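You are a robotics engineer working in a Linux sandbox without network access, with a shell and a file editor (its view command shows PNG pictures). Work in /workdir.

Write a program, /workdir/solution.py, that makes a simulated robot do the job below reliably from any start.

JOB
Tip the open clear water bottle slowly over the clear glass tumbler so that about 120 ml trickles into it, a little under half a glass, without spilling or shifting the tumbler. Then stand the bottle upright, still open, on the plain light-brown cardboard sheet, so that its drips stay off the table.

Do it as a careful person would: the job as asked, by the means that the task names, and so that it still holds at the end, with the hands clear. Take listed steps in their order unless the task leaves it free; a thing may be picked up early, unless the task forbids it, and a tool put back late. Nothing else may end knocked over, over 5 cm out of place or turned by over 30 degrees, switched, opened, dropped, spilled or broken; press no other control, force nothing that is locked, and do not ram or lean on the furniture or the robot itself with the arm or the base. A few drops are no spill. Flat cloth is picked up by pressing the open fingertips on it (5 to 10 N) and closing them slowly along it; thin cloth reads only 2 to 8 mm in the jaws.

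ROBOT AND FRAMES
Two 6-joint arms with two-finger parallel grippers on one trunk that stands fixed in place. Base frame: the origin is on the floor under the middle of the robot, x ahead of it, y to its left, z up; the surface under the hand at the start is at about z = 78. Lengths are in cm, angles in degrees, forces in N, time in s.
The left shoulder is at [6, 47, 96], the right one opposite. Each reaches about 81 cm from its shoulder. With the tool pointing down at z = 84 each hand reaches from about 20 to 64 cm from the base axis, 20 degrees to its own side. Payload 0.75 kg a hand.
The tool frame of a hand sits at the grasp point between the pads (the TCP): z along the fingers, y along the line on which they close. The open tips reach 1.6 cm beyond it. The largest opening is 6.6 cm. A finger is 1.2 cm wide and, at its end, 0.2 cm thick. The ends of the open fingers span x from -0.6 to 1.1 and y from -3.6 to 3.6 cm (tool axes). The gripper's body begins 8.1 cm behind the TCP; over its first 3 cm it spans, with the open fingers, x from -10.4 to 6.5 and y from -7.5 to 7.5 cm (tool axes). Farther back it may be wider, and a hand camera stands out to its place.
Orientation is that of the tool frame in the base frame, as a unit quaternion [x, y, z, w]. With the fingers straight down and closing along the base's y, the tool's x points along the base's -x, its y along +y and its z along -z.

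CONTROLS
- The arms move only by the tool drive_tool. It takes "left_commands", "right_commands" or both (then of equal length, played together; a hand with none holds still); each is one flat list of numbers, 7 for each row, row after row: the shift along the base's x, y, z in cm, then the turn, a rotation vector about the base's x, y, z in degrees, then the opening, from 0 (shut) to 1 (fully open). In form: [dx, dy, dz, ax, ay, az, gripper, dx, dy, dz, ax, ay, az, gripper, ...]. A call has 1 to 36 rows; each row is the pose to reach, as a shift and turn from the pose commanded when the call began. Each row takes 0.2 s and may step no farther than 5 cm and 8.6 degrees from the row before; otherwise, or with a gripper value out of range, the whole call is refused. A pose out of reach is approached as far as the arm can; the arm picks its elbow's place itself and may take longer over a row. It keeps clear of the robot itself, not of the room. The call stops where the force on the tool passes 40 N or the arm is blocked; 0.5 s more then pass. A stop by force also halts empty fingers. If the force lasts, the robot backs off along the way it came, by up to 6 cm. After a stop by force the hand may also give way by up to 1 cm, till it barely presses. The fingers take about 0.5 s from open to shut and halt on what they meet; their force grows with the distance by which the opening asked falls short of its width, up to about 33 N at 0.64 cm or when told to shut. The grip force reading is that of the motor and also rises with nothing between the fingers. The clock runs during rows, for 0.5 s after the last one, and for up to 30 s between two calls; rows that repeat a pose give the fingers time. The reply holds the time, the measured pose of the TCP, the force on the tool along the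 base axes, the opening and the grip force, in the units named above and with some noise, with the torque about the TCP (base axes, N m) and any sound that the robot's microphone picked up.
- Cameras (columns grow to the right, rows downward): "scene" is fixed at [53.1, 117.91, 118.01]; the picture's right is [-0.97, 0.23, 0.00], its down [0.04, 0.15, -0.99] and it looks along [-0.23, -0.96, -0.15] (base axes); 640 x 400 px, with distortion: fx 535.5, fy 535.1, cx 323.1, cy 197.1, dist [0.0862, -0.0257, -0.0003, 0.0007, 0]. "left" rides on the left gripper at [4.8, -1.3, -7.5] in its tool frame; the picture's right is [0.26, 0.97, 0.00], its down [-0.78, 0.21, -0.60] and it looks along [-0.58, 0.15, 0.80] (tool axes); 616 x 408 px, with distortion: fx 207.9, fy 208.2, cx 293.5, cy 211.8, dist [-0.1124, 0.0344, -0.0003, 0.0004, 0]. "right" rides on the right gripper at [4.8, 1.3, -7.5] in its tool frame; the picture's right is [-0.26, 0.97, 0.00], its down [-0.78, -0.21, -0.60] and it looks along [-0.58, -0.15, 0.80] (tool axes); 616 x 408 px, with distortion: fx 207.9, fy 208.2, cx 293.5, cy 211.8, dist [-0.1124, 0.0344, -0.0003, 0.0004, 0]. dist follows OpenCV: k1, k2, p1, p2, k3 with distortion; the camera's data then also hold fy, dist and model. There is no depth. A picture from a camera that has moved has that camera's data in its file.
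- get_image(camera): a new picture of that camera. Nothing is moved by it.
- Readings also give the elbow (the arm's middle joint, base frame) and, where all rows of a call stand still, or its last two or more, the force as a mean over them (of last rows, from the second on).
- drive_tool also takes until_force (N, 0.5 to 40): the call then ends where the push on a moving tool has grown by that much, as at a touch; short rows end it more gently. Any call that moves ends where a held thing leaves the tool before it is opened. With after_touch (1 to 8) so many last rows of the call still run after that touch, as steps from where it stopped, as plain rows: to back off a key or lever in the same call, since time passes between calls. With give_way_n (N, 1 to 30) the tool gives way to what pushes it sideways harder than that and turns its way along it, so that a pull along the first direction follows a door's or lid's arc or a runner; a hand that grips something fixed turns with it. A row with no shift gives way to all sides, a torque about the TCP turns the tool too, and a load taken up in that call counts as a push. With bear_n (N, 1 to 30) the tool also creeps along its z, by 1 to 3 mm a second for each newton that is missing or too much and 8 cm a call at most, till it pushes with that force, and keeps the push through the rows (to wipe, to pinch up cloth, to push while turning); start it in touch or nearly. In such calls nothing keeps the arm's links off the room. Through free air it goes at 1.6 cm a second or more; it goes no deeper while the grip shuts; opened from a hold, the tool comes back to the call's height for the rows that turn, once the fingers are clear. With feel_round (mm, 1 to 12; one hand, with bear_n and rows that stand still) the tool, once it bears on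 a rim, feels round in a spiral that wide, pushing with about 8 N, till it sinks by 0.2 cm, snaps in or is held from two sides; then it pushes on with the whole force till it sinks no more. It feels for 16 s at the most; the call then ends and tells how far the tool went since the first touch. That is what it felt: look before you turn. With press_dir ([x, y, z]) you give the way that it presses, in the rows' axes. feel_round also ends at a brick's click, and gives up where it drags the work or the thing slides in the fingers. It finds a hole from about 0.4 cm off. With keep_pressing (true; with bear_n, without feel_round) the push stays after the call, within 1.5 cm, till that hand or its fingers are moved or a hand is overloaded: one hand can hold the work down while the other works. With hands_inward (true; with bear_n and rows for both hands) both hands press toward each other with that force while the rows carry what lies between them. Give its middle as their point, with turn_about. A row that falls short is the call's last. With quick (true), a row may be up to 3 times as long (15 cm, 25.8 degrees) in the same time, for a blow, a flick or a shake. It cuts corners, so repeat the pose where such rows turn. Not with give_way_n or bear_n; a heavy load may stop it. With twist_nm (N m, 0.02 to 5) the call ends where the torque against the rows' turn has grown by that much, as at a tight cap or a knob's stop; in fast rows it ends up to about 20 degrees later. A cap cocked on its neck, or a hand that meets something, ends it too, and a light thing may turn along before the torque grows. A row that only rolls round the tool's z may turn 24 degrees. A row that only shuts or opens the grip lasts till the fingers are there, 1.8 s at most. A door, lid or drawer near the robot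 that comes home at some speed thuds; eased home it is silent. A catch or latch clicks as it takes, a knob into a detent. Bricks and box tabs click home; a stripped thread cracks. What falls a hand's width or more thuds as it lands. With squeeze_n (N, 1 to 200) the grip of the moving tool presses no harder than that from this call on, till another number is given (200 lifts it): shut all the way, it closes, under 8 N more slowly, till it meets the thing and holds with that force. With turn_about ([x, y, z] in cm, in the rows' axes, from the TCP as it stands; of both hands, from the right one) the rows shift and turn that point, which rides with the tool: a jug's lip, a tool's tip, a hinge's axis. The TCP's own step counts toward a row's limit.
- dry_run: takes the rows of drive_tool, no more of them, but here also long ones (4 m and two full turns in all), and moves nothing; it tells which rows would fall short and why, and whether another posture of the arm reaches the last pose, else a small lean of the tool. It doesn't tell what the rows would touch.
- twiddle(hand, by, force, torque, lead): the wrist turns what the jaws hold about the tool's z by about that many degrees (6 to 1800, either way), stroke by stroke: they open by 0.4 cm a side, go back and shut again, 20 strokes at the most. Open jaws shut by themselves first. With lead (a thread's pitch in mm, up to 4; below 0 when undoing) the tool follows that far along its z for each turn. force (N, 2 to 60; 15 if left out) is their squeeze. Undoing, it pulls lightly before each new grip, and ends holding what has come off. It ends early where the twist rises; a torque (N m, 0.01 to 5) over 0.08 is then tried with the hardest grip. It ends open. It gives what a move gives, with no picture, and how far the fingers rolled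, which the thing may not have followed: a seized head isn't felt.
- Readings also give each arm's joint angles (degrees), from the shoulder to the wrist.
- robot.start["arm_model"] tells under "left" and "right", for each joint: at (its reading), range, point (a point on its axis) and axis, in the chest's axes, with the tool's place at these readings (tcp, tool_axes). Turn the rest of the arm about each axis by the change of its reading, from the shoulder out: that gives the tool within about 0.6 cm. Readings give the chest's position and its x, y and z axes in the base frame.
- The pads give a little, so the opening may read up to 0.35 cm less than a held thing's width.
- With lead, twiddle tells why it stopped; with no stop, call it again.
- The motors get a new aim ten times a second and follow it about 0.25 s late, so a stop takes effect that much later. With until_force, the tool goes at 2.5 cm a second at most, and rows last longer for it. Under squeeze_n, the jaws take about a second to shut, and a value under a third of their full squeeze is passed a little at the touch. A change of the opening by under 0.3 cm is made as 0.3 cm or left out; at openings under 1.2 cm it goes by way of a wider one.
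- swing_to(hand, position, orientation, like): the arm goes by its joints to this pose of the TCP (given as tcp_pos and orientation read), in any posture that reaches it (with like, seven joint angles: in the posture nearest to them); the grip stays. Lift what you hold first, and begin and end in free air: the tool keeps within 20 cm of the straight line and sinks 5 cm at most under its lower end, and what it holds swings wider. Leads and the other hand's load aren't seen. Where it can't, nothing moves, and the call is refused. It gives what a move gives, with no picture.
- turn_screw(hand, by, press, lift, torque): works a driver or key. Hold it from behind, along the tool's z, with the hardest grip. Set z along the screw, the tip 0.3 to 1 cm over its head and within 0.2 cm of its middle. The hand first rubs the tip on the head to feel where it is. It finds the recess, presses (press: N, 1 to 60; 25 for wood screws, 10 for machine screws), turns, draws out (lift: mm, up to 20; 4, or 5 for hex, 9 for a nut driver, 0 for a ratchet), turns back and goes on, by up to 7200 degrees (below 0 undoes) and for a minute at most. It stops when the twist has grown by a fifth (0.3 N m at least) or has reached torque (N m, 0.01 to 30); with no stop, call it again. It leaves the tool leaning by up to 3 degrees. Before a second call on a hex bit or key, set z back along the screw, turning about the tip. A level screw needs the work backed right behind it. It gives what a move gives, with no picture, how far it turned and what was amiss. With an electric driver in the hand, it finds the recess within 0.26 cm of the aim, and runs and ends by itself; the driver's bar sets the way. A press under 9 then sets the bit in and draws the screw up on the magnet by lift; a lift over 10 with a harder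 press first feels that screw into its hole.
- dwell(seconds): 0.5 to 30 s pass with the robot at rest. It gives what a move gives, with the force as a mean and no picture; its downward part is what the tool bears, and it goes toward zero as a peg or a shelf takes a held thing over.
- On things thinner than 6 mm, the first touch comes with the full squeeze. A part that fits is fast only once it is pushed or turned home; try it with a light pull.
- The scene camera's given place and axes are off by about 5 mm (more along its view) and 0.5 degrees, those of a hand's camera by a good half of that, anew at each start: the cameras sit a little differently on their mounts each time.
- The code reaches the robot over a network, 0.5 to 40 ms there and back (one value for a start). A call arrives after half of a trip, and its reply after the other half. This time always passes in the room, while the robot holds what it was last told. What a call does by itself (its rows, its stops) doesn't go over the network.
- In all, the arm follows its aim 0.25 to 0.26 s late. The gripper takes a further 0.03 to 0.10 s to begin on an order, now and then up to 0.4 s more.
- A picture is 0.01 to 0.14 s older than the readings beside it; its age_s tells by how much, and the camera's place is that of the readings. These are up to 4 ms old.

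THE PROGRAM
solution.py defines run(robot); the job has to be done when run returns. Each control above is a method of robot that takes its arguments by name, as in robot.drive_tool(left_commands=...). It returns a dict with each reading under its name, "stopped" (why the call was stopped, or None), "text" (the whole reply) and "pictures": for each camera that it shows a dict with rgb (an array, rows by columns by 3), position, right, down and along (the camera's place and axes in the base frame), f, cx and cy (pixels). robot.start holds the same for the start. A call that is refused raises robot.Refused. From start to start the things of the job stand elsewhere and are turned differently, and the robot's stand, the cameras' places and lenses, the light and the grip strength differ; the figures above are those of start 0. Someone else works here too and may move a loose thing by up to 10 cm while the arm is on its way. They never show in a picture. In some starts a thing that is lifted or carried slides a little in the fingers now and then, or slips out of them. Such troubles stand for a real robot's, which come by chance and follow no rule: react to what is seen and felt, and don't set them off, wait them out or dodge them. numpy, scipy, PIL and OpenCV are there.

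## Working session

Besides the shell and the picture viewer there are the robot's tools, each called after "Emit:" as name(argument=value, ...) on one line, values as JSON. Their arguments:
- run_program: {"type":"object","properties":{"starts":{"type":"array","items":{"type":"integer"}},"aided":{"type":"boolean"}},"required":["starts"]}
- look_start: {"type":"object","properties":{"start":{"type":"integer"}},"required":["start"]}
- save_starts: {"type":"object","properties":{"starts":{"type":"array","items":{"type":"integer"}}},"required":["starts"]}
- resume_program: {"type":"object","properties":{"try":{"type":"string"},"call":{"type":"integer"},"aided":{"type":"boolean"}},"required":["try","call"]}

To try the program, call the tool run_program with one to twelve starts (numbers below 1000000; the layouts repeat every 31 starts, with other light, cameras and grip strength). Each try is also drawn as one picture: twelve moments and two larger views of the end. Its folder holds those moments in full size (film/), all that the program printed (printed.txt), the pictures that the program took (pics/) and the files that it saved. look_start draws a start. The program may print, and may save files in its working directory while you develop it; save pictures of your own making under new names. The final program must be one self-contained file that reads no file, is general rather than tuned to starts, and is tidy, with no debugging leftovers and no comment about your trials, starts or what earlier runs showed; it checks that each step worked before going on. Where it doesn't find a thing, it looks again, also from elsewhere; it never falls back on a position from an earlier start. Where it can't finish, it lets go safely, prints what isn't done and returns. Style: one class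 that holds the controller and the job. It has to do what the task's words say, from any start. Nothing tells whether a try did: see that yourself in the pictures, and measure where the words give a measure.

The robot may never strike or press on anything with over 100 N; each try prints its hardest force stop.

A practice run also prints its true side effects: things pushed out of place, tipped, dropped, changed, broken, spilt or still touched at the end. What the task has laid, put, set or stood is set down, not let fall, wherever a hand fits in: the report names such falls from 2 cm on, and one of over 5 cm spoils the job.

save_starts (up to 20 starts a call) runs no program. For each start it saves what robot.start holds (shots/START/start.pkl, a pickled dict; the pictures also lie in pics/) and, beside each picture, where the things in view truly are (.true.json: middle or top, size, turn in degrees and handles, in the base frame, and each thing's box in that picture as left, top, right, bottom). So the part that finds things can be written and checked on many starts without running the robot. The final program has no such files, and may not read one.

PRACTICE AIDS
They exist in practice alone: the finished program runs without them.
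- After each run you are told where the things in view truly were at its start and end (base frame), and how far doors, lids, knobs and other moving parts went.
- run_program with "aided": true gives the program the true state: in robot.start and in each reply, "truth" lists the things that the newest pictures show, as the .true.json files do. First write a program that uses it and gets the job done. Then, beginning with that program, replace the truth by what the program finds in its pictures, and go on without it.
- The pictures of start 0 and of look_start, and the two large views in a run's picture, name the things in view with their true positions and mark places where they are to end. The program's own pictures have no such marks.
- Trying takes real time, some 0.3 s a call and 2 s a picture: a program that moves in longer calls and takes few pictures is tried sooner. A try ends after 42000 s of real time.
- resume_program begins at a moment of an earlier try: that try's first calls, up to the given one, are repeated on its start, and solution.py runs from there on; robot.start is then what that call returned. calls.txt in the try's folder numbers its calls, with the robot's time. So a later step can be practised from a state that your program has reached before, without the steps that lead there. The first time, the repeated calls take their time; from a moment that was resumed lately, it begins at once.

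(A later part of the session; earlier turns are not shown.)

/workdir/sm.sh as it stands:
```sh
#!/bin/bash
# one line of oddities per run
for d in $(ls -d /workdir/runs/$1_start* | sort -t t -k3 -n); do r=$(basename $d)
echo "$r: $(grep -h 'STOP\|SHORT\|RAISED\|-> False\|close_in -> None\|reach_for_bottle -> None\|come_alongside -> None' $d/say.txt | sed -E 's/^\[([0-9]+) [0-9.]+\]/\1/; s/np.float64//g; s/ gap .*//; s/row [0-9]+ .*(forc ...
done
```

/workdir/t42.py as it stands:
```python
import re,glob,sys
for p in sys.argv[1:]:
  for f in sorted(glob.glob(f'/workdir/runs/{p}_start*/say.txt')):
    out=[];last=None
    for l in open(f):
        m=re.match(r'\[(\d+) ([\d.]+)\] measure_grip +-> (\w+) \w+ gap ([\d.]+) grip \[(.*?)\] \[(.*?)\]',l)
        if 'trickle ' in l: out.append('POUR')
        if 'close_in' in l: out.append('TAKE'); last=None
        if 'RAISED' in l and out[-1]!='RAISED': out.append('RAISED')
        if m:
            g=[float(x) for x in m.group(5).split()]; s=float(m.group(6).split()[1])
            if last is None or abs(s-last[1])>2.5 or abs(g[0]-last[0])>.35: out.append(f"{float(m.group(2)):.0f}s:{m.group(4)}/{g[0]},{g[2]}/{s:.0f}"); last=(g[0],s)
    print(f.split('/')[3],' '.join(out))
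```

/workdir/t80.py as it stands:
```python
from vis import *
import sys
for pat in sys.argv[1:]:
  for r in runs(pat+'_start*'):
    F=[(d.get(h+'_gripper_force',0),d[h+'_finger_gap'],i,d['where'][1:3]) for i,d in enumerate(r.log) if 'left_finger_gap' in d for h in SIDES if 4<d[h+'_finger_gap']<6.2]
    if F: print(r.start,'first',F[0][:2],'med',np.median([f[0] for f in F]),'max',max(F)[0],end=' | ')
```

Emit:
run_program(starts=[224,94,62,35,181,159,137,116,101,93,214,217], aided=true)

```text
start 224: the program ran to its end; ended at 166 s after 228 calls; force stops 0; side effects: none; picture: runs/037_start224/film.png
truly, at the start (base frame, cm): water bottle middle [45.5, -3.4, 88.6], turned 151.0 degrees; tumbler middle [31.5, 9.0, 82.6], turned -51.0 degrees; packing board middle [36.4, -28.1, 78.1], turned -65.0 degrees; kitchen scale tare button middle [54.4, -32.5, 79.9], slid to -0.0 (shut 0.0, open 0.2); kitchen scale middle [63.0, -27.0, 78.9], turned -90.0 degrees; middle table drawer middle [44.8, -12.5, 65.7], slid to 0.0 (shut 0.0, open 33.0)
truly, at the end (base frame, cm): water bottle middle [36.8, -27.5, 88.9], turned 125.0 degrees; tumbler middle [31.5, 9.0, 82.6], turned -51.0 degrees; packing board middle [36.4, -28.1, 78.1], turned -65.0 degrees; kitchen scale tare button middle [54.4, -32.5, 79.9], slid to -0.0 (shut 0.0, open 0.2)
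truly, parts that move: kitchen scale tare button slides from 0 (shut) to 2 (open) mm: -0 at the start, -0 to -0 on the way, -0 at the end; middle table drawer slides from 0 (shut) to 330 (open) mm: 0 at the start, 0 to 0 on the way, 0 at the end; poetry book cover turns from 0 (shut) to 180 (open) degrees: -0 at the start, -0 to -0 on the way, -0 at the end; spray bottle trigger turns from 0 (shut) to 20 (open) degrees: -0 at the start, -0 to -0 on the way, -0 at the end; left table drawer slides from 0 (shut) to 330 (open) mm: 0 at the start, 0 to 0 on the way, 0 at the end
trickle True 120 ml; Poured about 120 ml; the bottle stands on the sheet.
right t 165.8 calls 229 stops 0

start 94: the program ran to its end; ended at 189 s after 270 calls; force stops 0; side effects: none; picture: runs/037_start94/film.png
truly, at the start (base frame, cm): water bottle middle [50.2, -1.0, 88.6], turned -68.0 degrees; tumbler middle [51.6, 15.2, 82.6], turned 117.0 degrees; packing board middle [42.9, -23.6, 78.1], turned -68.0 degrees
truly, at the end (base frame, cm): water bottle middle [40.9, -19.8, 88.9], turned -104.0 degrees; tumbler middle [51.6, 15.2, 82.6], turned 117.0 degrees; packing board middle [42.9, -23.6, 78.1], turned -68.0 degrees; kitchen scale tare button middle [59.4, -32.5, 79.9], slid to -0.0 (shut 0.0, open 0.2)
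truly, parts that move: middle table drawer slides from 0 (shut) to 330 (open) mm: 0 at the start, 0 to 0 on the way, 0 at the end; poetry book cover turns from 0 (shut) to 180 (open) degrees: -0 at the start, -0 to -0 on the way, -0 at the end; left table drawer slides from 0 (shut) to 330 (open) mm: 0 at the start, 0 to 0 on the way, 0 at the end; kitchen scale tare button slides from 0 (shut) to 2 (open) mm: -0 at the start, -0 to -0 on the way, -0 at the end; spray bottle trigger turns from 0 (shut) to 20 (open) degrees: -0 at the start, -0 to -0 on the way, -0 at the end; desk fan vanes turns from 0 (shut) to 180 (open) degrees: -0 at the start, -0 to -0 on the way, -0 at the end; desk fan speed dial turns from 0 (shut) to 120 (open) degrees: 0 at the start, 0 to 0 on the way, 0 at the end
trickle True 118 ml; Poured about 118 ml; the bottle stands on the sheet.
left t 189.4 calls 271 stops 0

start 62: the program ran to its end; ended at 187 s after 255 calls; force stops 0; side effects: none; picture: runs/037_start62/film.png
truly, at the start (base frame, cm): water bottle middle [46.4, 10.1, 88.6], turned -161.0 degrees; tumbler middle [34.4, 26.2, 82.6], turned 167.0 degrees; packing board middle [36.0, -23.8, 78.1], turned -129.0 degrees; kitchen scale tare button middle [54.4, -22.5, 79.9], slid to -0.0 (shut 0.0, open 0.2); middle table drawer middle [44.8, -2.5, 65.7], slid to 0.0 (shut 0.0, open 33.0)
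truly, at the end (base frame, cm): water bottle middle [35.6, -20.8, 88.9], turned 139.0 degrees; tumbler middle [34.4, 26.2, 82.6], turned 167.0 degrees; packing board middle [36.0, -23.8, 78.1], turned -129.0 degrees; kitchen scale tare button middle [54.4, -22.5, 79.9], slid to -0.0 (shut 0.0, open 0.2)
truly, parts that move: kitchen scale tare button slides from 0 (shut) to 2 (open) mm: -0 at the start, -0 to -0 on the way, -0 at the end; middle table drawer slides from 0 (shut) to 330 (open) mm: 0 at the start, 0 to 0 on the way, 0 at the end; poetry book cover turns from 0 (shut) to 180 (open) degrees: -0 at the start, -0 to -0 on the way, -0 at the end; left table drawer slides from 0 (shut) to 330 (open) mm: 0 at the start, 0 to 0 on the way, 0 at the end; spray bottle trigger turns from 0 (shut) to 20 (open) degrees: -0 at the start, -0 to -0 on the way, -0 at the end; right table drawer slides from 0 (shut) to 330 (open) mm: 0 at the start, 0 to 0 on the way, 0 at the end; history book cover turns from 0 (shut) to 180 (open) degrees: -0 at the start, -0 to -0 on the way, -0 at the end
trickle True 122 ml; Poured about 122 ml; the bottle stands on the sheet.
left t 187.0 calls 256 stops 0

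start 35: the program ran to its end; ended at 253 s after 314 calls; force stops 0; side effects: none; picture: runs/037_start35/film.png
truly, at the start (base frame, cm): water bottle middle [31.0, 2.3, 88.6], turned -110.0 degrees; tumbler middle [53.0, 9.1, 82.6], turned -8.0 degrees; packing board middle [34.8, -25.2, 78.1], turned 138.0 degrees
truly, at the end (base frame, cm): water bottle middle [31.5, -22.4, 88.9], turned -90.0 degrees; tumbler middle [53.0, 9.1, 82.6], turned -8.0 degrees; packing board middle [34.8, -25.2, 78.1], turned 138.0 degrees; kitchen scale tare button middle [54.4, -27.5, 79.9], slid to -0.0 (shut 0.0, open 0.2)
truly, parts that move: poetry book cover turns from 0 (shut) to 180 (open) degrees: -0 at the start, -0 to -0 on the way, -0 at the end; middle table drawer slides from 0 (shut) to 330 (open) mm: 0 at the start, 0 to 0 on the way, 0 at the end; left table drawer slides from 0 (shut) to 330 (open) mm: 0 at the start, 0 to 0 on the way, 0 at the end; spray bottle trigger turns from 0 (shut) to 20 (open) degrees: -0 at the start, -0 to -0 on the way, -0 at the end; kitchen scale tare button slides from 0 (shut) to 2 (open) mm: -0 at the start, -0 to -0 on the way, -0 at the end; desk fan speed dial turns from 0 (shut) to 120 (open) degrees: 0 at the start, 0 to 0 on the way, 0 at the end; desk fan vanes turns from 0 (shut) to 180 (open) degrees: -0 at the start, -0 to -0 on the way, -0 at the end; right table drawer slides from 0 (shut) to 330 (open) mm: 0 at the start, 0 to 0 on the way, 0 at the end
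Starting anew: the bottle could not be lifted.
trickle True 116 ml; Poured about 116 ml; the bottle stands on the sheet.
left t 253.0 calls 315 stops 0

start 181: the program ran to its end; ended at 194 s after 266 calls; force stops 0; side effects: none; picture: runs/037_start181/film.png
truly, at the start (base frame, cm): water bottle middle [34.9, 10.3, 88.6], turned 61.0 degrees; tumbler middle [41.1, 25.7, 82.6], turned 75.0 degrees; packing board middle [42.5, -22.2, 78.1], turned -81.0 degrees; kitchen scale tare button middle [59.4, -22.5, 79.9], slid to -0.0 (shut 0.0, open 0.2)
truly, at the end (base frame, cm): water bottle middle [42.1, -17.5, 88.9], turned 29.0 degrees; tumbler middle [41.1, 25.7, 82.6], turned 75.0 degrees; packing board middle [42.5, -22.2, 78.1], turned -81.0 degrees; kitchen scale tare button middle [59.4, -22.5, 79.9], slid to -0.0 (shut 0.0, open 0.2)
truly, parts that move: kitchen scale tare button slides from 0 (shut) to 2 (open) mm: -0 at the start, -0 to -0 on the way, -0 at the end; middle table drawer slides from 0 (shut) to 330 (open) mm: 0 at the start, 0 to 0 on the way, 0 at the end; poetry book cover turns from 0 (shut) to 180 (open) degrees: -0 at the start, -0 to -0 on the way, -0 at the end; spray bottle trigger turns from 0 (shut) to 20 (open) degrees: -0 at the start, -0 to -0 on the way, -0 at the end; left table drawer slides from 0 (shut) to 330 (open) mm: 0 at the start, 0 to 0 on the way, 0 at the end; right table drawer slides from 0 (shut) to 330 (open) mm: 0 at the start, 0 to 0 on the way, 0 at the end
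trickle True 122 ml; Poured about 122 ml; the bottle stands on the sheet.
left t 193.8 calls 267 stops 0

start 159: the program ran to its end; ended at 200 s after 263 calls; force stops 0; side effects: none; picture: runs/037_start159/film.png
truly, at the start (base frame, cm): water bottle middle [31.0, 2.3, 88.6], turned -110.0 degrees; tumbler middle [53.0, 9.1, 82.6], turned -8.0 degrees; packing board middle [34.8, -25.2, 78.1], turned 138.0 degrees; kitchen scale middle [63.0, -22.0, 78.9], turned -90.0 degrees; index card middle [55.5, -40.0, 78.0], turned -85.0 degrees
truly, at the end (base frame, cm): water bottle middle [31.1, -22.4, 88.9], turned -85.0 degrees; tumbler middle [53.0, 9.1, 82.6], turned -8.0 degrees; packing board middle [34.8, -25.2, 78.1], turned 138.0 degrees; kitchen scale tare button middle [54.4, -27.5, 79.9], slid to -0.0 (shut 0.0, open 0.2)
truly, parts that move: poetry book cover turns from 0 (shut) to 180 (open) degrees: -0 at the start, -0 to -0 on the way, -0 at the end; middle table drawer slides from 0 (shut) to 330 (open) mm: 0 at the start, 0 to 0 on the way, 0 at the end; left table drawer slides from 0 (shut) to 330 (open) mm: 0 at the start, 0 to 0 on the way, 0 at the end; spray bottle trigger turns from 0 (shut) to 20 (open) degrees: -0 at the start, -0 to -0 on the way, -0 at the end; kitchen scale tare button slides from 0 (shut) to 2 (open) mm: -0 at the start, -0 to -0 on the way, -0 at the end; desk fan speed dial turns from 0 (shut) to 120 (open) degrees: 0 at the start, 0 to 0 on the way, 0 at the end; desk fan vanes turns from 0 (shut) to 180 (open) degrees: -0 at the start, -0 to -0 on the way, -0 at the end
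trickle True 120 ml; Poured about 120 ml; the bottle stands on the sheet.
left t 199.6 calls 264 stops 0

start 137: the program ran to its end; ended at 160 s after 234 calls; force stops 0; side effects: none; picture: runs/037_start137/film.png
truly, at the start (base frame, cm): water bottle middle [46.7, 13.7, 88.6], turned -20.0 degrees; tumbler middle [33.0, 11.9, 82.6], turned 0.0 degrees; packing board middle [35.0, -24.4, 78.1], turned 65.0 degrees; kitchen scale tare button middle [54.4, -27.5, 79.9], slid to -0.0 (shut 0.0, open 0.2)
truly, at the end (base frame, cm): water bottle middle [33.8, -22.3, 88.9], turned -23.0 degrees; tumbler middle [33.0, 11.9, 82.6], turned 0.0 degrees; packing board middle [35.0, -24.4, 78.1], turned 65.0 degrees; kitchen scale tare button middle [54.4, -27.5, 79.9], slid to -0.0 (shut 0.0, open 0.2)
truly, parts that move: kitchen scale tare button slides from 0 (shut) to 2 (open) mm: -0 at the start, -0 to -0 on the way, -0 at the end; poetry book cover turns from 0 (shut) to 180 (open) degrees: -0 at the start, -0 to -0 on the way, -0 at the end; left table drawer slides from 0 (shut) to 330 (open) mm: 0 at the start, 0 to 0 on the way, 0 at the end; middle table drawer slides from 0 (shut) to 330 (open) mm: 0 at the start, 0 to 0 on the way, 0 at the end; spray bottle trigger turns from 0 (shut) to 20 (open) degrees: -0 at the start, -0 to -0 on the way, -0 at the end
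trickle True 118 ml; Poured about 118 ml; the bottle stands on the sheet.
left t 160.3 calls 235 stops 0

start 116: the program ran to its end; ended at 407 s after 455 calls; force stops 0; side effects: none; picture: runs/037_start116/film.png
truly, at the start (base frame, cm): water bottle middle [61.0, -4.0, 88.6], turned 164.0 degrees; tumbler middle [41.2, 22.0, 82.6], turned 23.0 degrees; packing board middle [41.5, -13.0, 78.1], turned -105.0 degrees
truly, at the end (base frame, cm): water bottle middle [41.3, -12.7, 88.9], turned 135.0 degrees; tumbler middle [41.2, 22.0, 82.6], turned 23.0 degrees; packing board middle [41.5, -13.0, 78.1], turned -105.0 degrees; kitchen scale tare button middle [59.4, -27.5, 79.9], slid to -0.0 (shut 0.0, open 0.2)
truly, parts that move: kitchen scale tare button slides from 0 (shut) to 2 (open) mm: -0 at the start, -0 to -0 on the way, -0 at the end; spray bottle trigger turns from 0 (shut) to 20 (open) degrees: -0 at the start, -0 to -0 on the way, -0 at the end; middle table drawer slides from 0 (shut) to 330 (open) mm: 0 at the start, 0 to 0 on the way, 0 at the end; poetry book cover turns from 0 (shut) to 180 (open) degrees: -0 at the start, -0 to -0 on the way, -0 at the end; desk fan speed dial turns from 0 (shut) to 120 (open) degrees: 0 at the start, 0 to 0 on the way, 0 at the end; left table drawer slides from 0 (shut) to 330 (open) mm: 0 at the start, 0 to 0 on the way, 0 at the end
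Starting anew: the bottle could not be lifted.
Starting anew: the bottle could not be lifted.
Starting anew: the bottle could not be lifted.
trickle False 162 ml; Poured about 162 ml; the bottle stands on the sheet.
left t 406.6 calls 456 stops 0

start 101: the program ran to its end; ended at 345 s after 413 calls; force stops 0; side effects: none; picture: runs/037_start101/film.png
truly, at the start (base frame, cm): water bottle middle [49.5, 8.5, 88.6], turned 35.0 degrees; tumbler middle [58.3, 22.5, 82.6], turned -58.0 degrees; packing board middle [35.2, -14.6, 78.1], turned 146.0 degrees; kitchen scale tare button middle [54.4, -22.5, 79.9], slid to -0.0 (shut 0.0, open 0.2); poetry book cover middle [63.0, 41.6, 81.1], turned to -0.0 degrees (shut 0.0, open 180.0); book middle [63.0, 41.2, 79.5], turned -90.0 degrees; lid middle [63.0, 5.0, 78.6], turned -90.0 degrees
truly, at the end (base frame, cm): water bottle middle [35.0, -14.6, 88.9], turned 40.0 degrees; tumbler middle [58.3, 22.5, 82.6], turned -58.0 degrees; packing board middle [35.2, -14.6, 78.1], turned 146.0 degrees; kitchen scale tare button middle [54.4, -22.5, 79.9], slid to -0.0 (shut 0.0, open 0.2)
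truly, parts that move: kitchen scale tare button slides from 0 (shut) to 2 (open) mm: -0 at the start, -0 to -0 on the way, -0 at the end; poetry book cover turns from 0 (shut) to 180 (open) degrees: -0 at the start, -0 to -0 on the way, -0 at the end; middle table drawer slides from 0 (shut) to 330 (open) mm: 0 at the start, 0 to 0 on the way, 0 at the end; left table drawer slides from 0 (shut) to 330 (open) mm: 0 at the start, 0 to 0 on the way, 0 at the end; spray bottle trigger turns from 0 (shut) to 20 (open) degrees: -0 at the start, -0 to -0 on the way, -0 at the end; desk fan vanes turns from 0 (shut) to 180 (open) degrees: -0 at the start, -0 to -0 on the way, -0 at the end; desk fan speed dial turns from 0 (shut) to 120 (open) degrees: 0 at the start, 0 to 0 on the way, 0 at the end; press platen slides from 0 (shut) to 60 (open) mm: 0 at the start, 0 to 0 on the way, 0 at the end
Starting anew: the bottle has slid in the fingers.
trickle True 116 ml; Poured about 116 ml; the bottle stands on the sheet.
left t 345.5 calls 414 stops 0

start 93: the program ran to its end; ended at 180 s after 247 calls; force stops 0; side effects: none; picture: runs/037_start93/film.png
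truly, at the start (base frame, cm): water bottle middle [46.4, 10.1, 88.6], turned -161.0 degrees; tumbler middle [34.4, 26.2, 82.6], turned 167.0 degrees; packing board middle [36.0, -23.8, 78.1], turned -129.0 degrees; kitchen scale tare button middle [54.4, -22.5, 79.9], slid to -0.0 (shut 0.0, open 0.2)
truly, at the end (base frame, cm): water bottle middle [35.4, -20.9, 88.9], turned 131.0 degrees; tumbler middle [34.4, 26.2, 82.6], turned 167.0 degrees; packing board middle [36.0, -23.8, 78.1], turned -129.0 degrees; kitchen scale tare button middle [54.4, -22.5, 79.9], slid to -0.0 (shut 0.0, open 0.2); kitchen scale middle [63.0, -17.0, 78.9], turned -90.0 degrees
truly, parts that move: kitchen scale tare button slides from 0 (shut) to 2 (open) mm: -0 at the start, -0 to -0 on the way, -0 at the end; middle table drawer slides from 0 (shut) to 330 (open) mm: 0 at the start, 0 to 0 on the way, 0 at the end; poetry book cover turns from 0 (shut) to 180 (open) degrees: -0 at the start, -0 to -0 on the way, -0 at the end; left table drawer slides from 0 (shut) to 330 (open) mm: 0 at the start, 0 to 0 on the way, 0 at the end; spray bottle trigger turns from 0 (shut) to 20 (open) degrees: -0 at the start, -0 to -0 on the way, -0 at the end; right table drawer slides from 0 (shut) to 330 (open) mm: 0 at the start, 0 to 0 on the way, 0 at the end; history book cover turns from 0 (shut) to 180 (open) degrees: -0 at the start, -0 to -0 on the way, -0 at the end
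trickle True 118 ml; Poured about 118 ml; the bottle stands on the sheet.
left t 180.0 calls 248 stops 0

start 214: the program ran to its end; ended at 154 s after 216 calls; force stops 0; side effects: none; picture: runs/037_start214/film.png
truly, at the start (base frame, cm): water bottle middle [55.3, -5.6, 88.6], turned -23.0 degrees; tumbler middle [52.2, 6.9, 82.6], turned -76.0 degrees; packing board middle [40.5, -20.0, 78.1], turned 78.0 degrees; kitchen scale tare button middle [54.4, -27.5, 79.9], slid to -0.0 (shut 0.0, open 0.2); index card middle [55.5, -40.0, 78.0], turned -85.0 degrees; kitchen scale middle [63.0, -22.0, 78.9], turned -90.0 degrees
truly, at the end (base frame, cm): water bottle middle [39.4, -21.0, 88.9], turned -2.0 degrees; tumbler middle [52.2, 6.9, 82.6], turned -76.0 degrees; packing board middle [40.5, -20.0, 78.1], turned 78.0 degrees; kitchen scale tare button middle [54.4, -27.5, 79.9], slid to -0.0 (shut 0.0, open 0.2); index card middle [55.5, -40.0, 78.0], turned -85.0 degrees; kitchen scale middle [63.0, -22.0, 78.9], turned -90.0 degrees
truly, parts that move: kitchen scale tare button slides from 0 (shut) to 2 (open) mm: -0 at the start, -0 to -0 on the way, -0 at the end; spray bottle trigger turns from 0 (shut) to 20 (open) degrees: -0 at the start, -0 to -0 on the way, -0 at the end; middle table drawer slides from 0 (shut) to 330 (open) mm: 0 at the start, 0 to 0 on the way, 0 at the end; ink pad lid turns from 0 (shut) to 180 (open) degrees: 180 at the start, 180 to 180 on the way, 180 at the end; desk fan speed dial turns from 0 (shut) to 120 (open) degrees: 0 at the start, 0 to 0 on the way, 0 at the end; poetry book cover turns from 0 (shut) to 180 (open) degrees: -0 at the start, -0 to -0 on the way, -0 at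 the end; right table drawer slides from 0 (shut) to 330 (open) mm: 0 at the start, 0 to 0 on the way, 0 at the end; history book cover turns from 0 (shut) to 180 (open) degrees: -0 at the start, -0 to -0 on the way, -0 at the end
trickle True 118 ml; Poured about 118 ml; the bottle stands on the sheet.
right t 154.4 calls 217 stops 0

start 217: the program ran to its end; ended at 192 s after 260 calls; force stops 0; side effects: none; picture: runs/037_start217/film.png
truly, at the start (base frame, cm): water bottle middle [46.4, 10.1, 88.6], turned -161.0 degrees; tumbler middle [34.4, 26.2, 82.6], turned 167.0 degrees; packing board middle [36.0, -23.8, 78.1], turned -129.0 degrees; kitchen scale tare button middle [54.4, -22.5, 79.9], slid to -0.0 (shut 0.0, open 0.2); poetry book cover middle [63.0, 41.7, 81.1], turned to -0.0 degrees (shut 0.0, open 180.0); lid middle [63.0, 5.0, 78.6], turned -90.0 degrees; book middle [63.0, 41.2, 79.5], turned -90.0 degrees
truly, at the end (base frame, cm): water bottle middle [35.3, -21.3, 88.9], turned 136.0 degrees; tumbler middle [34.4, 26.2, 82.6], turned 167.0 degrees; packing board middle [36.0, -23.8, 78.1], turned -129.0 degrees; kitchen scale tare button middle [54.4, -22.5, 79.9], slid to -0.0 (shut 0.0, open 0.2); kitchen scale middle [63.0, -17.0, 78.9], turned -90.0 degrees; index card middle [55.5, -35.0, 78.0], turned -85.0 degrees
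truly, parts that move: kitchen scale tare button slides from 0 (shut) to 2 (open) mm: -0 at the start, -0 to -0 on the way, -0 at the end; poetry book cover turns from 0 (shut) to 180 (open) degrees: -0 at the start, -0 to -0 on the way, -0 at the end; middle table drawer slides from 0 (shut) to 330 (open) mm: 0 at the start, 0 to 0 on the way, 0 at the end; left table drawer slides from 0 (shut) to 330 (open) mm: 0 at the start, 0 to 0 on the way, 0 at the end; spray bottle trigger turns from 0 (shut) to 20 (open) degrees: -0 at the start, -0 to -0 on the way, -0 at the end; right table drawer slides from 0 (shut) to 330 (open) mm: 0 at the start, 0 to 0 on the way, 0 at the end; history book cover turns from 0 (shut) to 180 (open) degrees: -0 at the start, -0 to -0 on the way, -0 at the end
trickle True 118 ml; Poured about 118 ml; the bottle stands on the sheet.
left t 192.2 calls 261 stops 0
```

```bash
cd /workdir; ./sm.sh 037; python3 t42.py 037; python3 t80.py 037; cat runs/037_start116/say.txt
```

```text
037_start35: 36 lift RAISED Setback the bottle could not be lif;36 take_bottle RAISED Setback the bottle could not;
037_start62: 40 glimpse tumbler False left;218 SHORT left 2.7 carry;
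037_start93: 38 glimpse tumbler False left;
037_start94: 41 glimpse tumbler False left;
037_start101: 49 glimpse tumbler False left;90 aim RAISED Setback the bottle has slid in the f;90 pour RAISED Setback the bottle has slid in the ;191 glimpse tumbler False left;
037_start116: 56 lift RAISED Setback the bottle could not be lif;56 take_bottle RAISED Setback the bottle could not;136 lift RAISED Setback the bottle could not be li;136 take_bottle RAISED Setback the bottle could no;140 set_down RAISED Setback the bottle has left th;199 lift RAISED Setback the bottle could not be li;199 take_bottle RAISED Setback the bottle could no;204 SHORT left 0.9 set_down;374 trickle False left;
037_start137: 198 SHORT left 5.1 carry;
037_start159: 
037_start181: 39 glimpse tumbler False left;
037_start214: 
037_start217: 39 glimpse tumbler False left;
037_start224: 180 glimpse sheet False right;
037_start101 TAKE 41s:5.71/-0.1,0.4/-0 45s:5.71/2.3,0.8/-0 62s:5.6/2.7,0.7/-3 90s:5.63/3.2,0.8/-5 RAISED 118s:5.6/3.9,1.2/-9 122s:5.6/4.3,1.3/-11 TAKE 185s:5.6/-0.2,0.2/0 208s:5.6/0.2,0.2/-3 POUR
037_start116 TAKE 41s:5.69/-0.1,0.2/-0 51s:5.71/1.7,0.5/-2 55s:5.71/4.1,0.8/-3 RAISED TAKE 125s:5.71/-0.1,0.4/-0 132s:5.71/2.5,1.0/-1 136s:4.75/6.4,1.6/-3 RAISED 138s:4.51/6.8,1.5/-2 RAISED TAKE 193s:5.71/-0.0,0.1/-0 201s:5.74/3.3,1.0/6 RAISED 201s:5.74/5.1,0.8/1 208s:5.21/5.8,1.8/3 TAKE 259s:5.69/0.3,0.3/-0 POUR 362s:5.69/0.6,0.4/-3
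037_start137 TAKE 30s:5.67/-0.2,0.4/-0 POUR 121s:5.64/0.0,0.3/-3 124s:5.64/0.7,0.4/-4 130s:5.64/0.9,0.5/-7
037_start159 TAKE 32s:5.61/-0.2,0.1/-0 36s:5.61/1.8,0.6/-1 60s:5.58/2.3,0.8/-2 POUR 144s:5.58/3.2,0.9/-4 174s:5.58/3.3,1.4/-8
037_start181 TAKE 31s:5.62/-0.0,0.0/-0 POUR 130s:5.59/0.0,-0.0/-3
037_start214 TAKE 30s:5.72/-0.1,0.1/-0 34s:5.72/-0.1,0.1/-3 POUR
037_start217 TAKE 30s:5.73/-0.0,0.3/1 46s:5.61/0.1,0.1/-2 POUR 138s:5.5/0.5,-0.2/-5 147s:5.5/1.2,-0.2/-6 150s:5.5/1.8,-0.0/-5
037_start224 TAKE 39s:5.59/-0.1,0.0/0 POUR
037_start35 TAKE 32s:5.68/-0.1,0.1/0 38s:5.68/3.8,1.2/-1 RAISED TAKE 94s:5.71/-0.1,0.1/0 POUR 203s:5.66/0.2,0.0/-4
037_start62 TAKE 31s:5.6/0.1,0.2/1 53s:5.5/0.6,-0.0/-3 POUR
037_start93 TAKE 29s:5.74/-0.2,0.2/0 POUR 128s:5.6/0.1,-0.1/-5
037_start94 TAKE 31s:5.63/0.0,0.1/0 POUR 128s:5.61/0.2,0.1/-6
35 first (13.8, 5.68) med 14.1 max 15.6 | 62 first (14.7, 5.6) med 14.3 max 15.1 | 93 first (11.8, 5.74) med 11.9 max 13.0 | 94 first (14.4, 5.63) med 14.1 max 15.3 | 101 first (14.6, 5.71) med 14.6 max 15.7 | 116 first (13.2, 5.69) med 13.1 max 14.3 | 137 first (14.9, 5.67) med 15.1 max 16.1 | 159 first (13.7, 5.61) med 14.6 max 15.8 | 181 first (14.0, 5.62) med 14.3 max 15.7 | 214 first (14.6, 5.72) med 14.4 max 15.7 | 217 first (14.4, 5.73) med 14.9 max 16.0 | 224 first (12.7, 5.59) med 12.6 max 13.4 | [17 17.5] survey  -> None None b[-1.42 -0.95] t[-0.79 -0.36] s[-1.12 -0.34]
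[26 31.4] reach_for_bottle  -> -34.10793146910431 left
[37 39.0] close_in  -> ok left TRUE [61.0, -4.0, 88.6] 0
[38 41.1] set_fingers  -> None left
[39 41.1] measure_grip  -> True left gap 5.69 grip [-0.1  0.1  0.2] [-0. -0.  1.] mid [60.1 -5.  88.9] tilt 0.8 q 0.42 TRUE [61.0, -4.1, 88.7] 0
[44 45.1] measure_grip  -> True left gap 5.69 grip [-0.1  0.1  0.1] [-0. -1.  0.] mid [59.  -3.9 88.9] tilt 1.0 q 0.45 TRUE [59.9, -3.0, 88.7] 1
[46 46.4] measure_grip  -> True left gap 5.69 grip [-0.1  0.1  0.1] [-0. -1.  0.] mid [58.2 -2.8 88.9] tilt 1.1 q 0.45 TRUE [59.0, -1.9, 88.7] 1
[48 47.7] measure_grip  -> True left gap 5.69 grip [-0.1  0.1  0.1] [-0. -1.  1.] mid [57.  -1.5 88.8] tilt 1.1 q 0.45 TRUE [57.9, -0.7, 88.7] 1
[50 49.0] measure_grip  -> True left gap 5.69 grip [-0.1  0.1  0.1] [-0. -1.  0.] mid [55.9 -0.6 88.9] tilt 1.5 q 0.44 TRUE [56.7, 0.3, 88.7] 1
[52 50.7] measure_grip  -> True left gap 5.71 grip [1.7 0.2 0.5] [-0. -2.  1.] mid [55.6 -0.8 88.8] tilt 0.6 q 0.53 TRUE [56.4, 0.1, 88.7] 1
[56 54.7] measure_grip  -> True left gap 5.71 grip [4.1 0.1 0.8] [-0. -3.  1.] mid [56.1 -0.7 90.7] tilt 1.4 q 0.31 TRUE [57.1, 0.1, 90.7] 2
[56 54.7] lift RAISED Setback the bottle could not be lifted
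[56 54.7] take_bottle RAISED Setback the bottle could not be lifted
[57 54.7] measure_grip  -> True left gap 5.71 grip [4.1 0.1 0.8] [-0. -3.  1.] mid [56.1 -0.7 90.7] tilt 1.4 q 0.31 TRUE [57.1, 0.1, 90.7] 2
[61 58.5] measure_grip  -> True left gap 5.71 grip [4.1 0.1 0.8] [-0. -3.  1.] mid [56.2 -0.9 91.1] tilt 0.5 q 0.31 TRUE [57.3, 0.0, 91.1] 1
[75 72.6] set_fingers  -> None left
[85 83.0] back_off  -> None left
[85 83.0] set_down  -> None left
[85 83.0] put_away  -> None left
[103 102.7] survey  -> None left b[-0.89 -0.7 ] t[-0.76 -0.2 ] s[-0.79 -0.28]
[112 115.4] reach_for_bottle  -> -33.53462931906931 left
[123 123.0] close_in  -> ok left TRUE [57.6, -0.5, 88.6] 0
[124 125.1] set_fingers  -> None left
[125 125.1] measure_grip  -> True left gap 5.71 grip [-0.1  0.2  0.4] [-0. -0.  1.] mid [57.  -1.2 88.8] tilt 0.0 q 0.44 TRUE [57.5, -0.6, 88.7] 0
[131 130.1] measure_grip  -> True left gap 5.69 grip [-0.1  0.2  0.4] [-0. -1.  1.] mid [56.  -0.2 88.9] tilt 0.7 q 0.45 TRUE [56.5, 0.4, 88.7] 1
[133 131.8] measure_grip  -> True left gap 5.71 grip [2.5 0.2 1. ] [-0. -1.  1.] mid [55.9 -0.6 88.8] tilt 0.0 q 0.44 TRUE [56.5, 0.0, 88.7] 0
[136 135.5] measure_grip  -> True left gap 4.75 grip [6.4 0.4 1.6] [-1. -3.  2.] mid [55.9 -0.1 88.8] tilt 2.1 q 0.33 TRUE [56.5, 0.3, 88.7] 2
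[136 135.5] lift RAISED Setback the bottle could not be lifted
[136 135.5] take_bottle RAISED Setback the bottle could not be lifted
[137 135.5] measure_grip  -> True left gap 4.75 grip [6.4 0.4 1.6] [-1. -3.  3.] mid [55.9 -0.1 88.8] tilt 2.1 q 0.34 TRUE [56.5, 0.3, 88.7] 2
[139 138.4] measure_grip  -> True left gap 4.51 grip [6.8 0.5 1.5] [-1. -2.  3.] mid [56.  -0.  88.8] tilt 0.0 q 0.33 TRUE [56.8, 0.3, 88.7] 2
[140 140.4] set_down RAISED Setback the bottle has left the fingers
[141 141.9] set_fingers  -> None left
[149 150.5] back_off  -> None left
[149 150.5] put_away  -> None left
[167 170.3] survey  -> None left b[-0.85 -0.56] t[-0.82 -0.15] s[-0.77 -0.21]
[176 183.2] reach_for_bottle  -> -33.14080826854723 left
[187 190.9] close_in  -> ok left TRUE [57.9, -0.3, 88.6] 0
[188 193.0] set_fingers  -> None left
[189 193.0] measure_grip  -> True left gap 5.71 grip [-0.   0.1  0.1] [-0. -0.  0.] mid [57.4 -0.8 88.8] tilt 0.2 q 0.44 TRUE [57.9, -0.3, 88.7] 0
[194 197.2] measure_grip  -> True left gap 5.69 grip [-0.   0.1  0.1] [-0. -2.  0.] mid [56.3  0.1 88.9] tilt 1.4 q 0.46 TRUE [56.8, 0.6, 88.7] 1
[197 199.6] measure_grip  -> True left gap 5.69 grip [-0.   0.1  0.1] [-0. -2.  0.] mid [56.5  0.1 90.1] tilt 0.3 q 0.45 TRUE [56.9, 0.6, 89.9] 1
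[199 201.4] measure_grip  -> True left gap 5.74 grip [3.3 0.1 1. ] [ 0.  6. -1.] mid [57.1 -0.1 90.3] tilt 6.6 q 0.21 TRUE [57.6, 0.5, 88.7] 0
[199 201.4] lift RAISED Setback the bottle could not be lifted
[199 201.4] take_bottle RAISED Setback the bottle could not be lifted
[200 201.4] measure_grip  -> True left gap 5.74 grip [5.1 0.  0.8] [-0.  1.  1.] mid [56.5  0.2 88.6] tilt 2.2 q 0.34 TRUE [57.6, 0.5, 88.7] 1
[204 207.6] SHORT {'left': np.float64(0.9)} ['move', 'set_down']
[205 207.6] measure_grip  -> True left gap 5.21 grip [5.8 0.2 1.8] [-0.  3.  2.] mid [57.1  0.  88.7] tilt 1.3 q 0.30 TRUE [58.2, 0.3, 88.7] 3
[209 212.8] set_fingers  -> None left
[220 224.3] back_off  -> None left
[220 224.3] set_down  -> None left
[220 224.3] put_away  -> None left
[229 235.1] survey  -> None left b[-0.87 -0.41] t[-0.79 -0.12] s[-0.77 -0.21]
[238 248.3] reach_for_bottle  -> -32.199598831790674 left
[251 257.1] close_in  -> ok left TRUE [58.7, 0.4, 88.6] 0
[252 259.2] set_fingers  -> None left
[253 259.2] measure_grip  -> True left gap 5.69 grip [0.3 0.1 0.3] [-0. -0.  0.] mid [58.3 -0.1 88.8] tilt 0.0 q 0.45 TRUE [58.7, 0.4, 88.7] 0
[259 264.2] measure_grip  -> True left gap 5.69 grip [0.3 0.1 0.3] [-0. -1.  0.] mid [57.3  0.8 88.9] tilt 1.1 q 0.46 TRUE [57.7, 1.3, 88.7] 1
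[261 265.4] measure_grip  -> True left gap 5.69 grip [0.3 0.1 0.3] [-0. -1.  0.] mid [56.   0.8 88.9] tilt 1.3 q 0.47 TRUE [56.4, 1.3, 88.7] 1
[263 266.7] measure_grip  -> True left gap 5.69 grip [0.3 0.1 0.3] [-0. -1.  0.] mid [55.8  0.8 89.9] tilt 0.1 q 0.48 TRUE [56.3, 1.3, 89.8] 1
[266 269.2] measure_grip  -> True left gap 5.69 grip [0.3 0.1 0.3] [-0. -1.  0.] mid [56.2  0.6 93.2] tilt 0.0 q 0.47 TRUE [56.7, 1.1, 93.0] 0
[266 269.2] lift  -> None left gap 5.69 grip [0.3 0.1 0.3] [-0. -1.  0.] mid [56.2  0.6 93.2] tilt 0.0
[266 269.2] take_bottle  -> None left
[269 273.4] glimpse ['tumbler'] -> True left
[271 275.2] measure_grip  -> True left gap 5.69 grip [0.3 0.1 0.3] [-0. -1.  0.] mid [56.5  0.3 97.9] tilt 0.0 q 0.47 TRUE [57.0, 0.9, 97.7] 1
[274 276.7] measure_grip  -> True left gap 5.69 grip [0.3 0.1 0.3] [-0. -1.  0.] mid [ 56.5   0.2 102.3] tilt 0.0 q 0.46 TRUE [57.1, 0.8, 102.1] 1
[278 279.8] measure_grip  -> True left gap 5.69 grip [0.3 0.1 0.3] [-0. -1.  0.] mid [ 54.8   8.2 103.4] tilt 0.0 q 0.48 TRUE [55.3, 8.8, 103.2] 1
[282 282.6] measure_grip  -> True left gap 5.69 grip [0.3 0.1 0.3] [-0. -1.  0.] mid [ 53.2  15.8 103.5] tilt 0.0 q 0.47 TRUE [53.6, 16.2, 103.3] 1
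[286 285.4] measure_grip  -> True left gap 5.69 grip [0.3 0.1 0.3] [-0. -1.  0.] mid [ 51.2  22.9 103.4] tilt 0.0 q 0.48 TRUE [51.5, 23.3, 103.2] 1
[290 288.3] measure_grip  -> True left gap 5.69 grip [0.3 0.1 0.3] [-0. -1.  0.] mid [ 49.8  30.2 103.5] tilt 0.0 q 0.47 TRUE [50.0, 30.5, 103.2] 1
[294 291.2] measure_grip  -> True left gap 5.69 grip [0.3 0.1 0.3] [-0. -1.  0.] mid [49.7 30.3 97.9] tilt 0.0 q 0.46 TRUE [49.9, 30.6, 97.7] 1
[297 292.9] measure_grip  -> True left gap 5.69 grip [0.3 0.1 0.3] [-0. -1.  0.] mid [50.  30.  93.1] tilt 0.0 q 0.46 TRUE [50.2, 30.3, 93.0] 1
[298 292.9] carry  -> True left
[303 297.4] come_alongside  -> ok left gap 5.69 grip [0.3 0.1 0.3] [-0. -1.  0.] mid [49.9 30.1 93. ] tilt 0.0 match [0.36 0.41 0.52 0.4  0.48]
[310 306.5] measure_grip  -> True left gap 5.71 grip [0.3 0.1 0.3] [-0. -1.  0.] mid [49.3 30.  91. ] tilt 60.2 q 0.47 TRUE [49.6, 30.4, 90.8] 59
[311 306.5] aim  -> True left gap 5.71 grip [0.3 0.1 0.3] [-0. -1.  0.] mid [49.3 30.  91. ] tilt 60.2
[312 306.5]   tilt 60.2 (59) wet -0.548 level 1.20 True vol 0 rate 0.0 lip [1.44 1.06 8.09] off [-0.5   0.27  0.16]
[314 307.7]   tilt 61.5 (61) wet -0.549 level 1.20 False vol 0 rate 0.0 lip [1.25 0.96 7.72] off [-0.48  0.26  0.11]
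[316 308.6]   tilt 63.1 (62) wet -0.550 level 1.20 False vol 0 rate 0.0 lip [1.18 0.91 7.45] off [-0.52  0.28  0.16]
[318 309.3]   tilt 64.3 (64) wet -0.550 level 1.20 False vol 0 rate 0.0 lip [1.04 0.81 7.24] off [-0.45  0.25  0.22]
[320 310.1]   tilt 66.0 (65) wet -0.550 level 1.20 False vol 0 rate 0.0 lip [0.99 0.77 6.91] off [-0.45  0.25  0.22]
[322 310.9]   tilt 67.0 (66) wet -0.550 level 1.20 False vol 0 rate 0.0 lip [0.78 0.77 6.68] off [-0.45  0.25  0.22]
[324 311.8]   tilt 68.7 (68) wet -0.548 level 1.20 False vol 0 rate 0.0 lip [0.7  0.75 6.38] off [-0.45  0.24  0.27]
[326 312.7]   tilt 70.1 (69) wet -0.549 level 1.20 False vol 0 rate 0.0 lip [0.66 0.71 6.01] off [-0.39  0.21  0.2 ]
[328 313.6]   tilt 71.1 (70) wet -0.552 level 1.20 False vol 0 rate 0.0 lip [0.46 0.7  5.84] off [-0.41  0.23  0.3 ]
[330 314.3]   tilt 72.7 (72) wet -0.550 level 1.20 False vol 0 rate 0.0 lip [0.42 0.76 5.55] off [-0.39  0.22  0.3 ]
[332 315.1]   tilt 73.7 (73) wet -0.551 level 1.20 False vol 0 rate 0.0 lip [0.29 0.81 5.29] off [-0.5   0.27  0.24]
[334 315.9]   tilt 73.9 (73) wet -0.552 level 1.20 False vol 0 rate 0.0 lip [0.27 0.82 5.23] off [-0.5   0.27  0.24]
[336 316.7]   tilt 74.6 (74) wet -0.552 level 1.20 False vol 0 rate 0.0 lip [0.29 0.79 5.13] off [-0.46  0.26  0.27]
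[338 317.5]   tilt 74.8 (74) wet -0.553 level 1.20 False vol 0 rate 0.0 lip [0.25 0.81 5.04] off [-0.48  0.26  0.24]
[340 318.2]   tilt 75.8 (75) wet -0.551 level 1.20 False vol 0 rate 0.0 lip [0.28 0.8  4.79] off [-0.41  0.23  0.2 ]
[342 319.0]   tilt 76.2 (75) wet -0.552 level 1.20 False vol 0 rate 0.0 lip [0.23 0.83 4.75] off [-0.45  0.25  0.25]
[344 319.8]   tilt 76.6 (76) wet -0.552 level 1.20 False vol 0 rate 0.0 lip [0.21 0.83 4.7 ] off [-0.43  0.24  0.28]
[346 320.6]   tilt 77.2 (76) wet -0.551 level 1.20 False vol 0 rate 0.0 lip [0.17 0.85 4.54] off [-0.43  0.24  0.28]
[348 321.5]   tilt 77.9 (77) wet -0.544 level 1.20 False vol 0 rate 0.0 lip [0.03 0.83 4.28] off [-0.44  0.25  0.21]
[350 322.4]   tilt 78.2 (78) wet -0.436 level 1.20 False vol 0 rate 0.0 lip [-0.05  0.89  4.32] off [-0.49  0.28  0.37]
[352 323.2]   tilt 78.7 (78) wet -0.478 level 1.20 False vol 0 rate 0.0 lip [-0.    0.88  4.26] off [-0.44  0.25  0.34]
[354 324.0]   tilt 79.0 (78) wet -0.460 level 2.45 True vol 46 rate 0.0 lip [0.01 0.84 4.28] off [-0.43  0.25  0.36]
[356 324.8]   tilt 79.0 (78) wet -0.417 level 2.45 False vol 46 rate 0.0 lip [-0.02  0.84  4.05] off [-0.45  0.24  0.14]
[358 325.6]   tilt 79.0 (78) wet -0.400 level 3.90 True vol 102 rate 0.0 lip [-0.01  0.85  4.17] off [-0.44  0.25  0.3 ]
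[360 326.4]   tilt 79.0 (78) wet -0.364 level 3.90 False vol 102 rate 0.0 lip [-0.02  0.86  4.15] off [-0.45  0.26  0.28]
[362 327.3]   tilt 79.7 (79) wet -0.347 level 3.90 False vol 102 rate 0.0 lip [-0.09  0.93  3.99] off [-0.5   0.28  0.31]
[364 328.1]   tilt 79.6 (79) wet -0.343 level 3.90 False vol 102 rate 0.0 lip [0.01 0.86 3.9 ] off [-0.4   0.22  0.16]
[366 328.9]   tilt 80.4 (80) wet -0.335 level 3.90 False vol 102 rate 0.0 lip [-0.    0.84  3.9 ] off [-0.4   0.23  0.24]
[368 329.8]   tilt 80.5 (80) wet -0.332 level 3.90 False vol 102 rate 0.0 lip [0.04 0.87 3.89] off [-0.4   0.23  0.24]
[370 330.6]   tilt 80.6 (80) wet -0.330 level 5.40 True vol 162 rate 0.0 lip [-0.09  0.93  3.84] off [-0.52  0.29  0.25]
[374 336.0]   tilt 60.3 (60) wet -0.305 level 5.40 False vol 162 rate 0.0 lip [1.28 1.09 7.7 ] off [-0.52  0.29  0.25]
[374 336.0] trickle  -> False left gap 5.71 grip [0.3 0.1 0.3] [-0. -1.  0.] mid [49.2 30.1 90.5] tilt 60.3 level 5.40 vol 162
[380 342.9] measure_grip  -> True left gap 5.69 grip [0.3 0.1 0.3] [-0. -1.  0.] mid [49.5 30.7 93. ] tilt 0.0 q 0.44 TRUE [49.7, 30.9, 92.8] 1
[380 342.9] pour  -> None left
[384 349.4] glimpse ['sheet'] -> True left
[386 351.2] measure_grip  -> True left gap 5.69 grip [0.6 0.1 0.3] [-0. -2.  0.] mid [46.3 32.5 93.2] tilt 1.3 q 0.53 TRUE [46.4, 32.8, 93.1] 2
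[390 353.8] measure_grip  -> True left gap 5.69 grip [0.6 0.1 0.3] [-0. -2.  0.] mid [40.9 35.9 93.3] tilt 0.4 q 0.51 TRUE [41.1, 36.1, 93.3] 1
[394 356.4] measure_grip  -> True left gap 5.69 grip [0.6 0.1 0.3] [-0. -2.  0.] mid [35.5 33.3 93.4] tilt 0.0 q 0.51 TRUE [35.6, 33.6, 93.4] 1
[397 357.9] measure_grip  -> True left gap 5.69 grip [0.6 0.1 0.3] [-0. -2.  0.] mid [31.3 31.  93.3] tilt 0.0 q 0.52 TRUE [31.4, 31.3, 93.3] 1
[401 360.5] measure_grip  -> True left gap 5.69 grip [0.6 0.1 0.3] [-0. -2.  0.] mid [28.2 25.3 92.9] tilt 0.0 q 0.53 TRUE [28.4, 25.7, 92.9] 1
[404 362.0] measure_grip  -> True left gap 5.69 grip [0.6 0.1 0.4] [-0. -3.  0.] mid [27.3 20.7 93. ] tilt 0.0 q 0.54 TRUE [27.6, 21.1, 93.0] 1
[408 364.8] measure_grip  -> True left gap 5.69 grip [0.6 0.2 0.3] [-0. -3.  1.] mid [29.8 12.8 93. ] tilt 0.0 q 0.55 TRUE [30.0, 13.2, 93.0] 1
[412 367.6] measure_grip  -> True left gap 5.69 grip [0.6 0.1 0.4] [-0. -3.  0.] mid [32.6  6.2 93. ] tilt 0.0 q 0.56 TRUE [32.9, 6.7, 93.0] 1
[416 370.3] measure_grip  -> True left gap 5.69 grip [0.6 0.1 0.3] [-0. -2.  0.] mid [35.2 -0.3 93.2] tilt 0.0 q 0.55 TRUE [35.5, 0.2, 93.1] 1
[420 373.1] measure_grip  -> True left gap 5.69 grip [0.6 0.1 0.4] [-0. -3.  0.] mid [38.2 -6.8 93. ] tilt 0.2 q 0.55 TRUE [38.5, -6.3, 93.0] 1
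[424 375.7] measure_grip  -> True left gap 5.69 grip [0.6 0.1 0.3] [-0. -2.  0.] mid [ 40.9 -13.2  92.9] tilt 0.4 q 0.54 TRUE [41.3, -12.8, 92.8] 1
[425 375.7] carry  -> True left
[428 378.5] glimpse ['sheet'] -> True left
[430 379.9] measure_grip  -> True left gap 5.69 grip [0.6 0.1 0.3] [-0. -2.  0.] mid [ 41.  -13.3  91.1] tilt 0.0 q 0.54 TRUE [41.4, -12.8, 91.0] 0
[439 389.7] set_fingers  -> None left
[450 401.0] back_off  -> None left
[450 401.0] set_down  -> None left
[450 401.0] stand_bottle  -> None left TRUE [41.3, -12.7, 88.9] 0
[452 402.2] glimpse ['bottle'] -> True left
[452 402.2] locate ['bottle'] -> None left
[453 402.2] on_sheet  -> True left
[453 402.2] put_away  -> None left
[455 406.6] withdraw  -> None left
```

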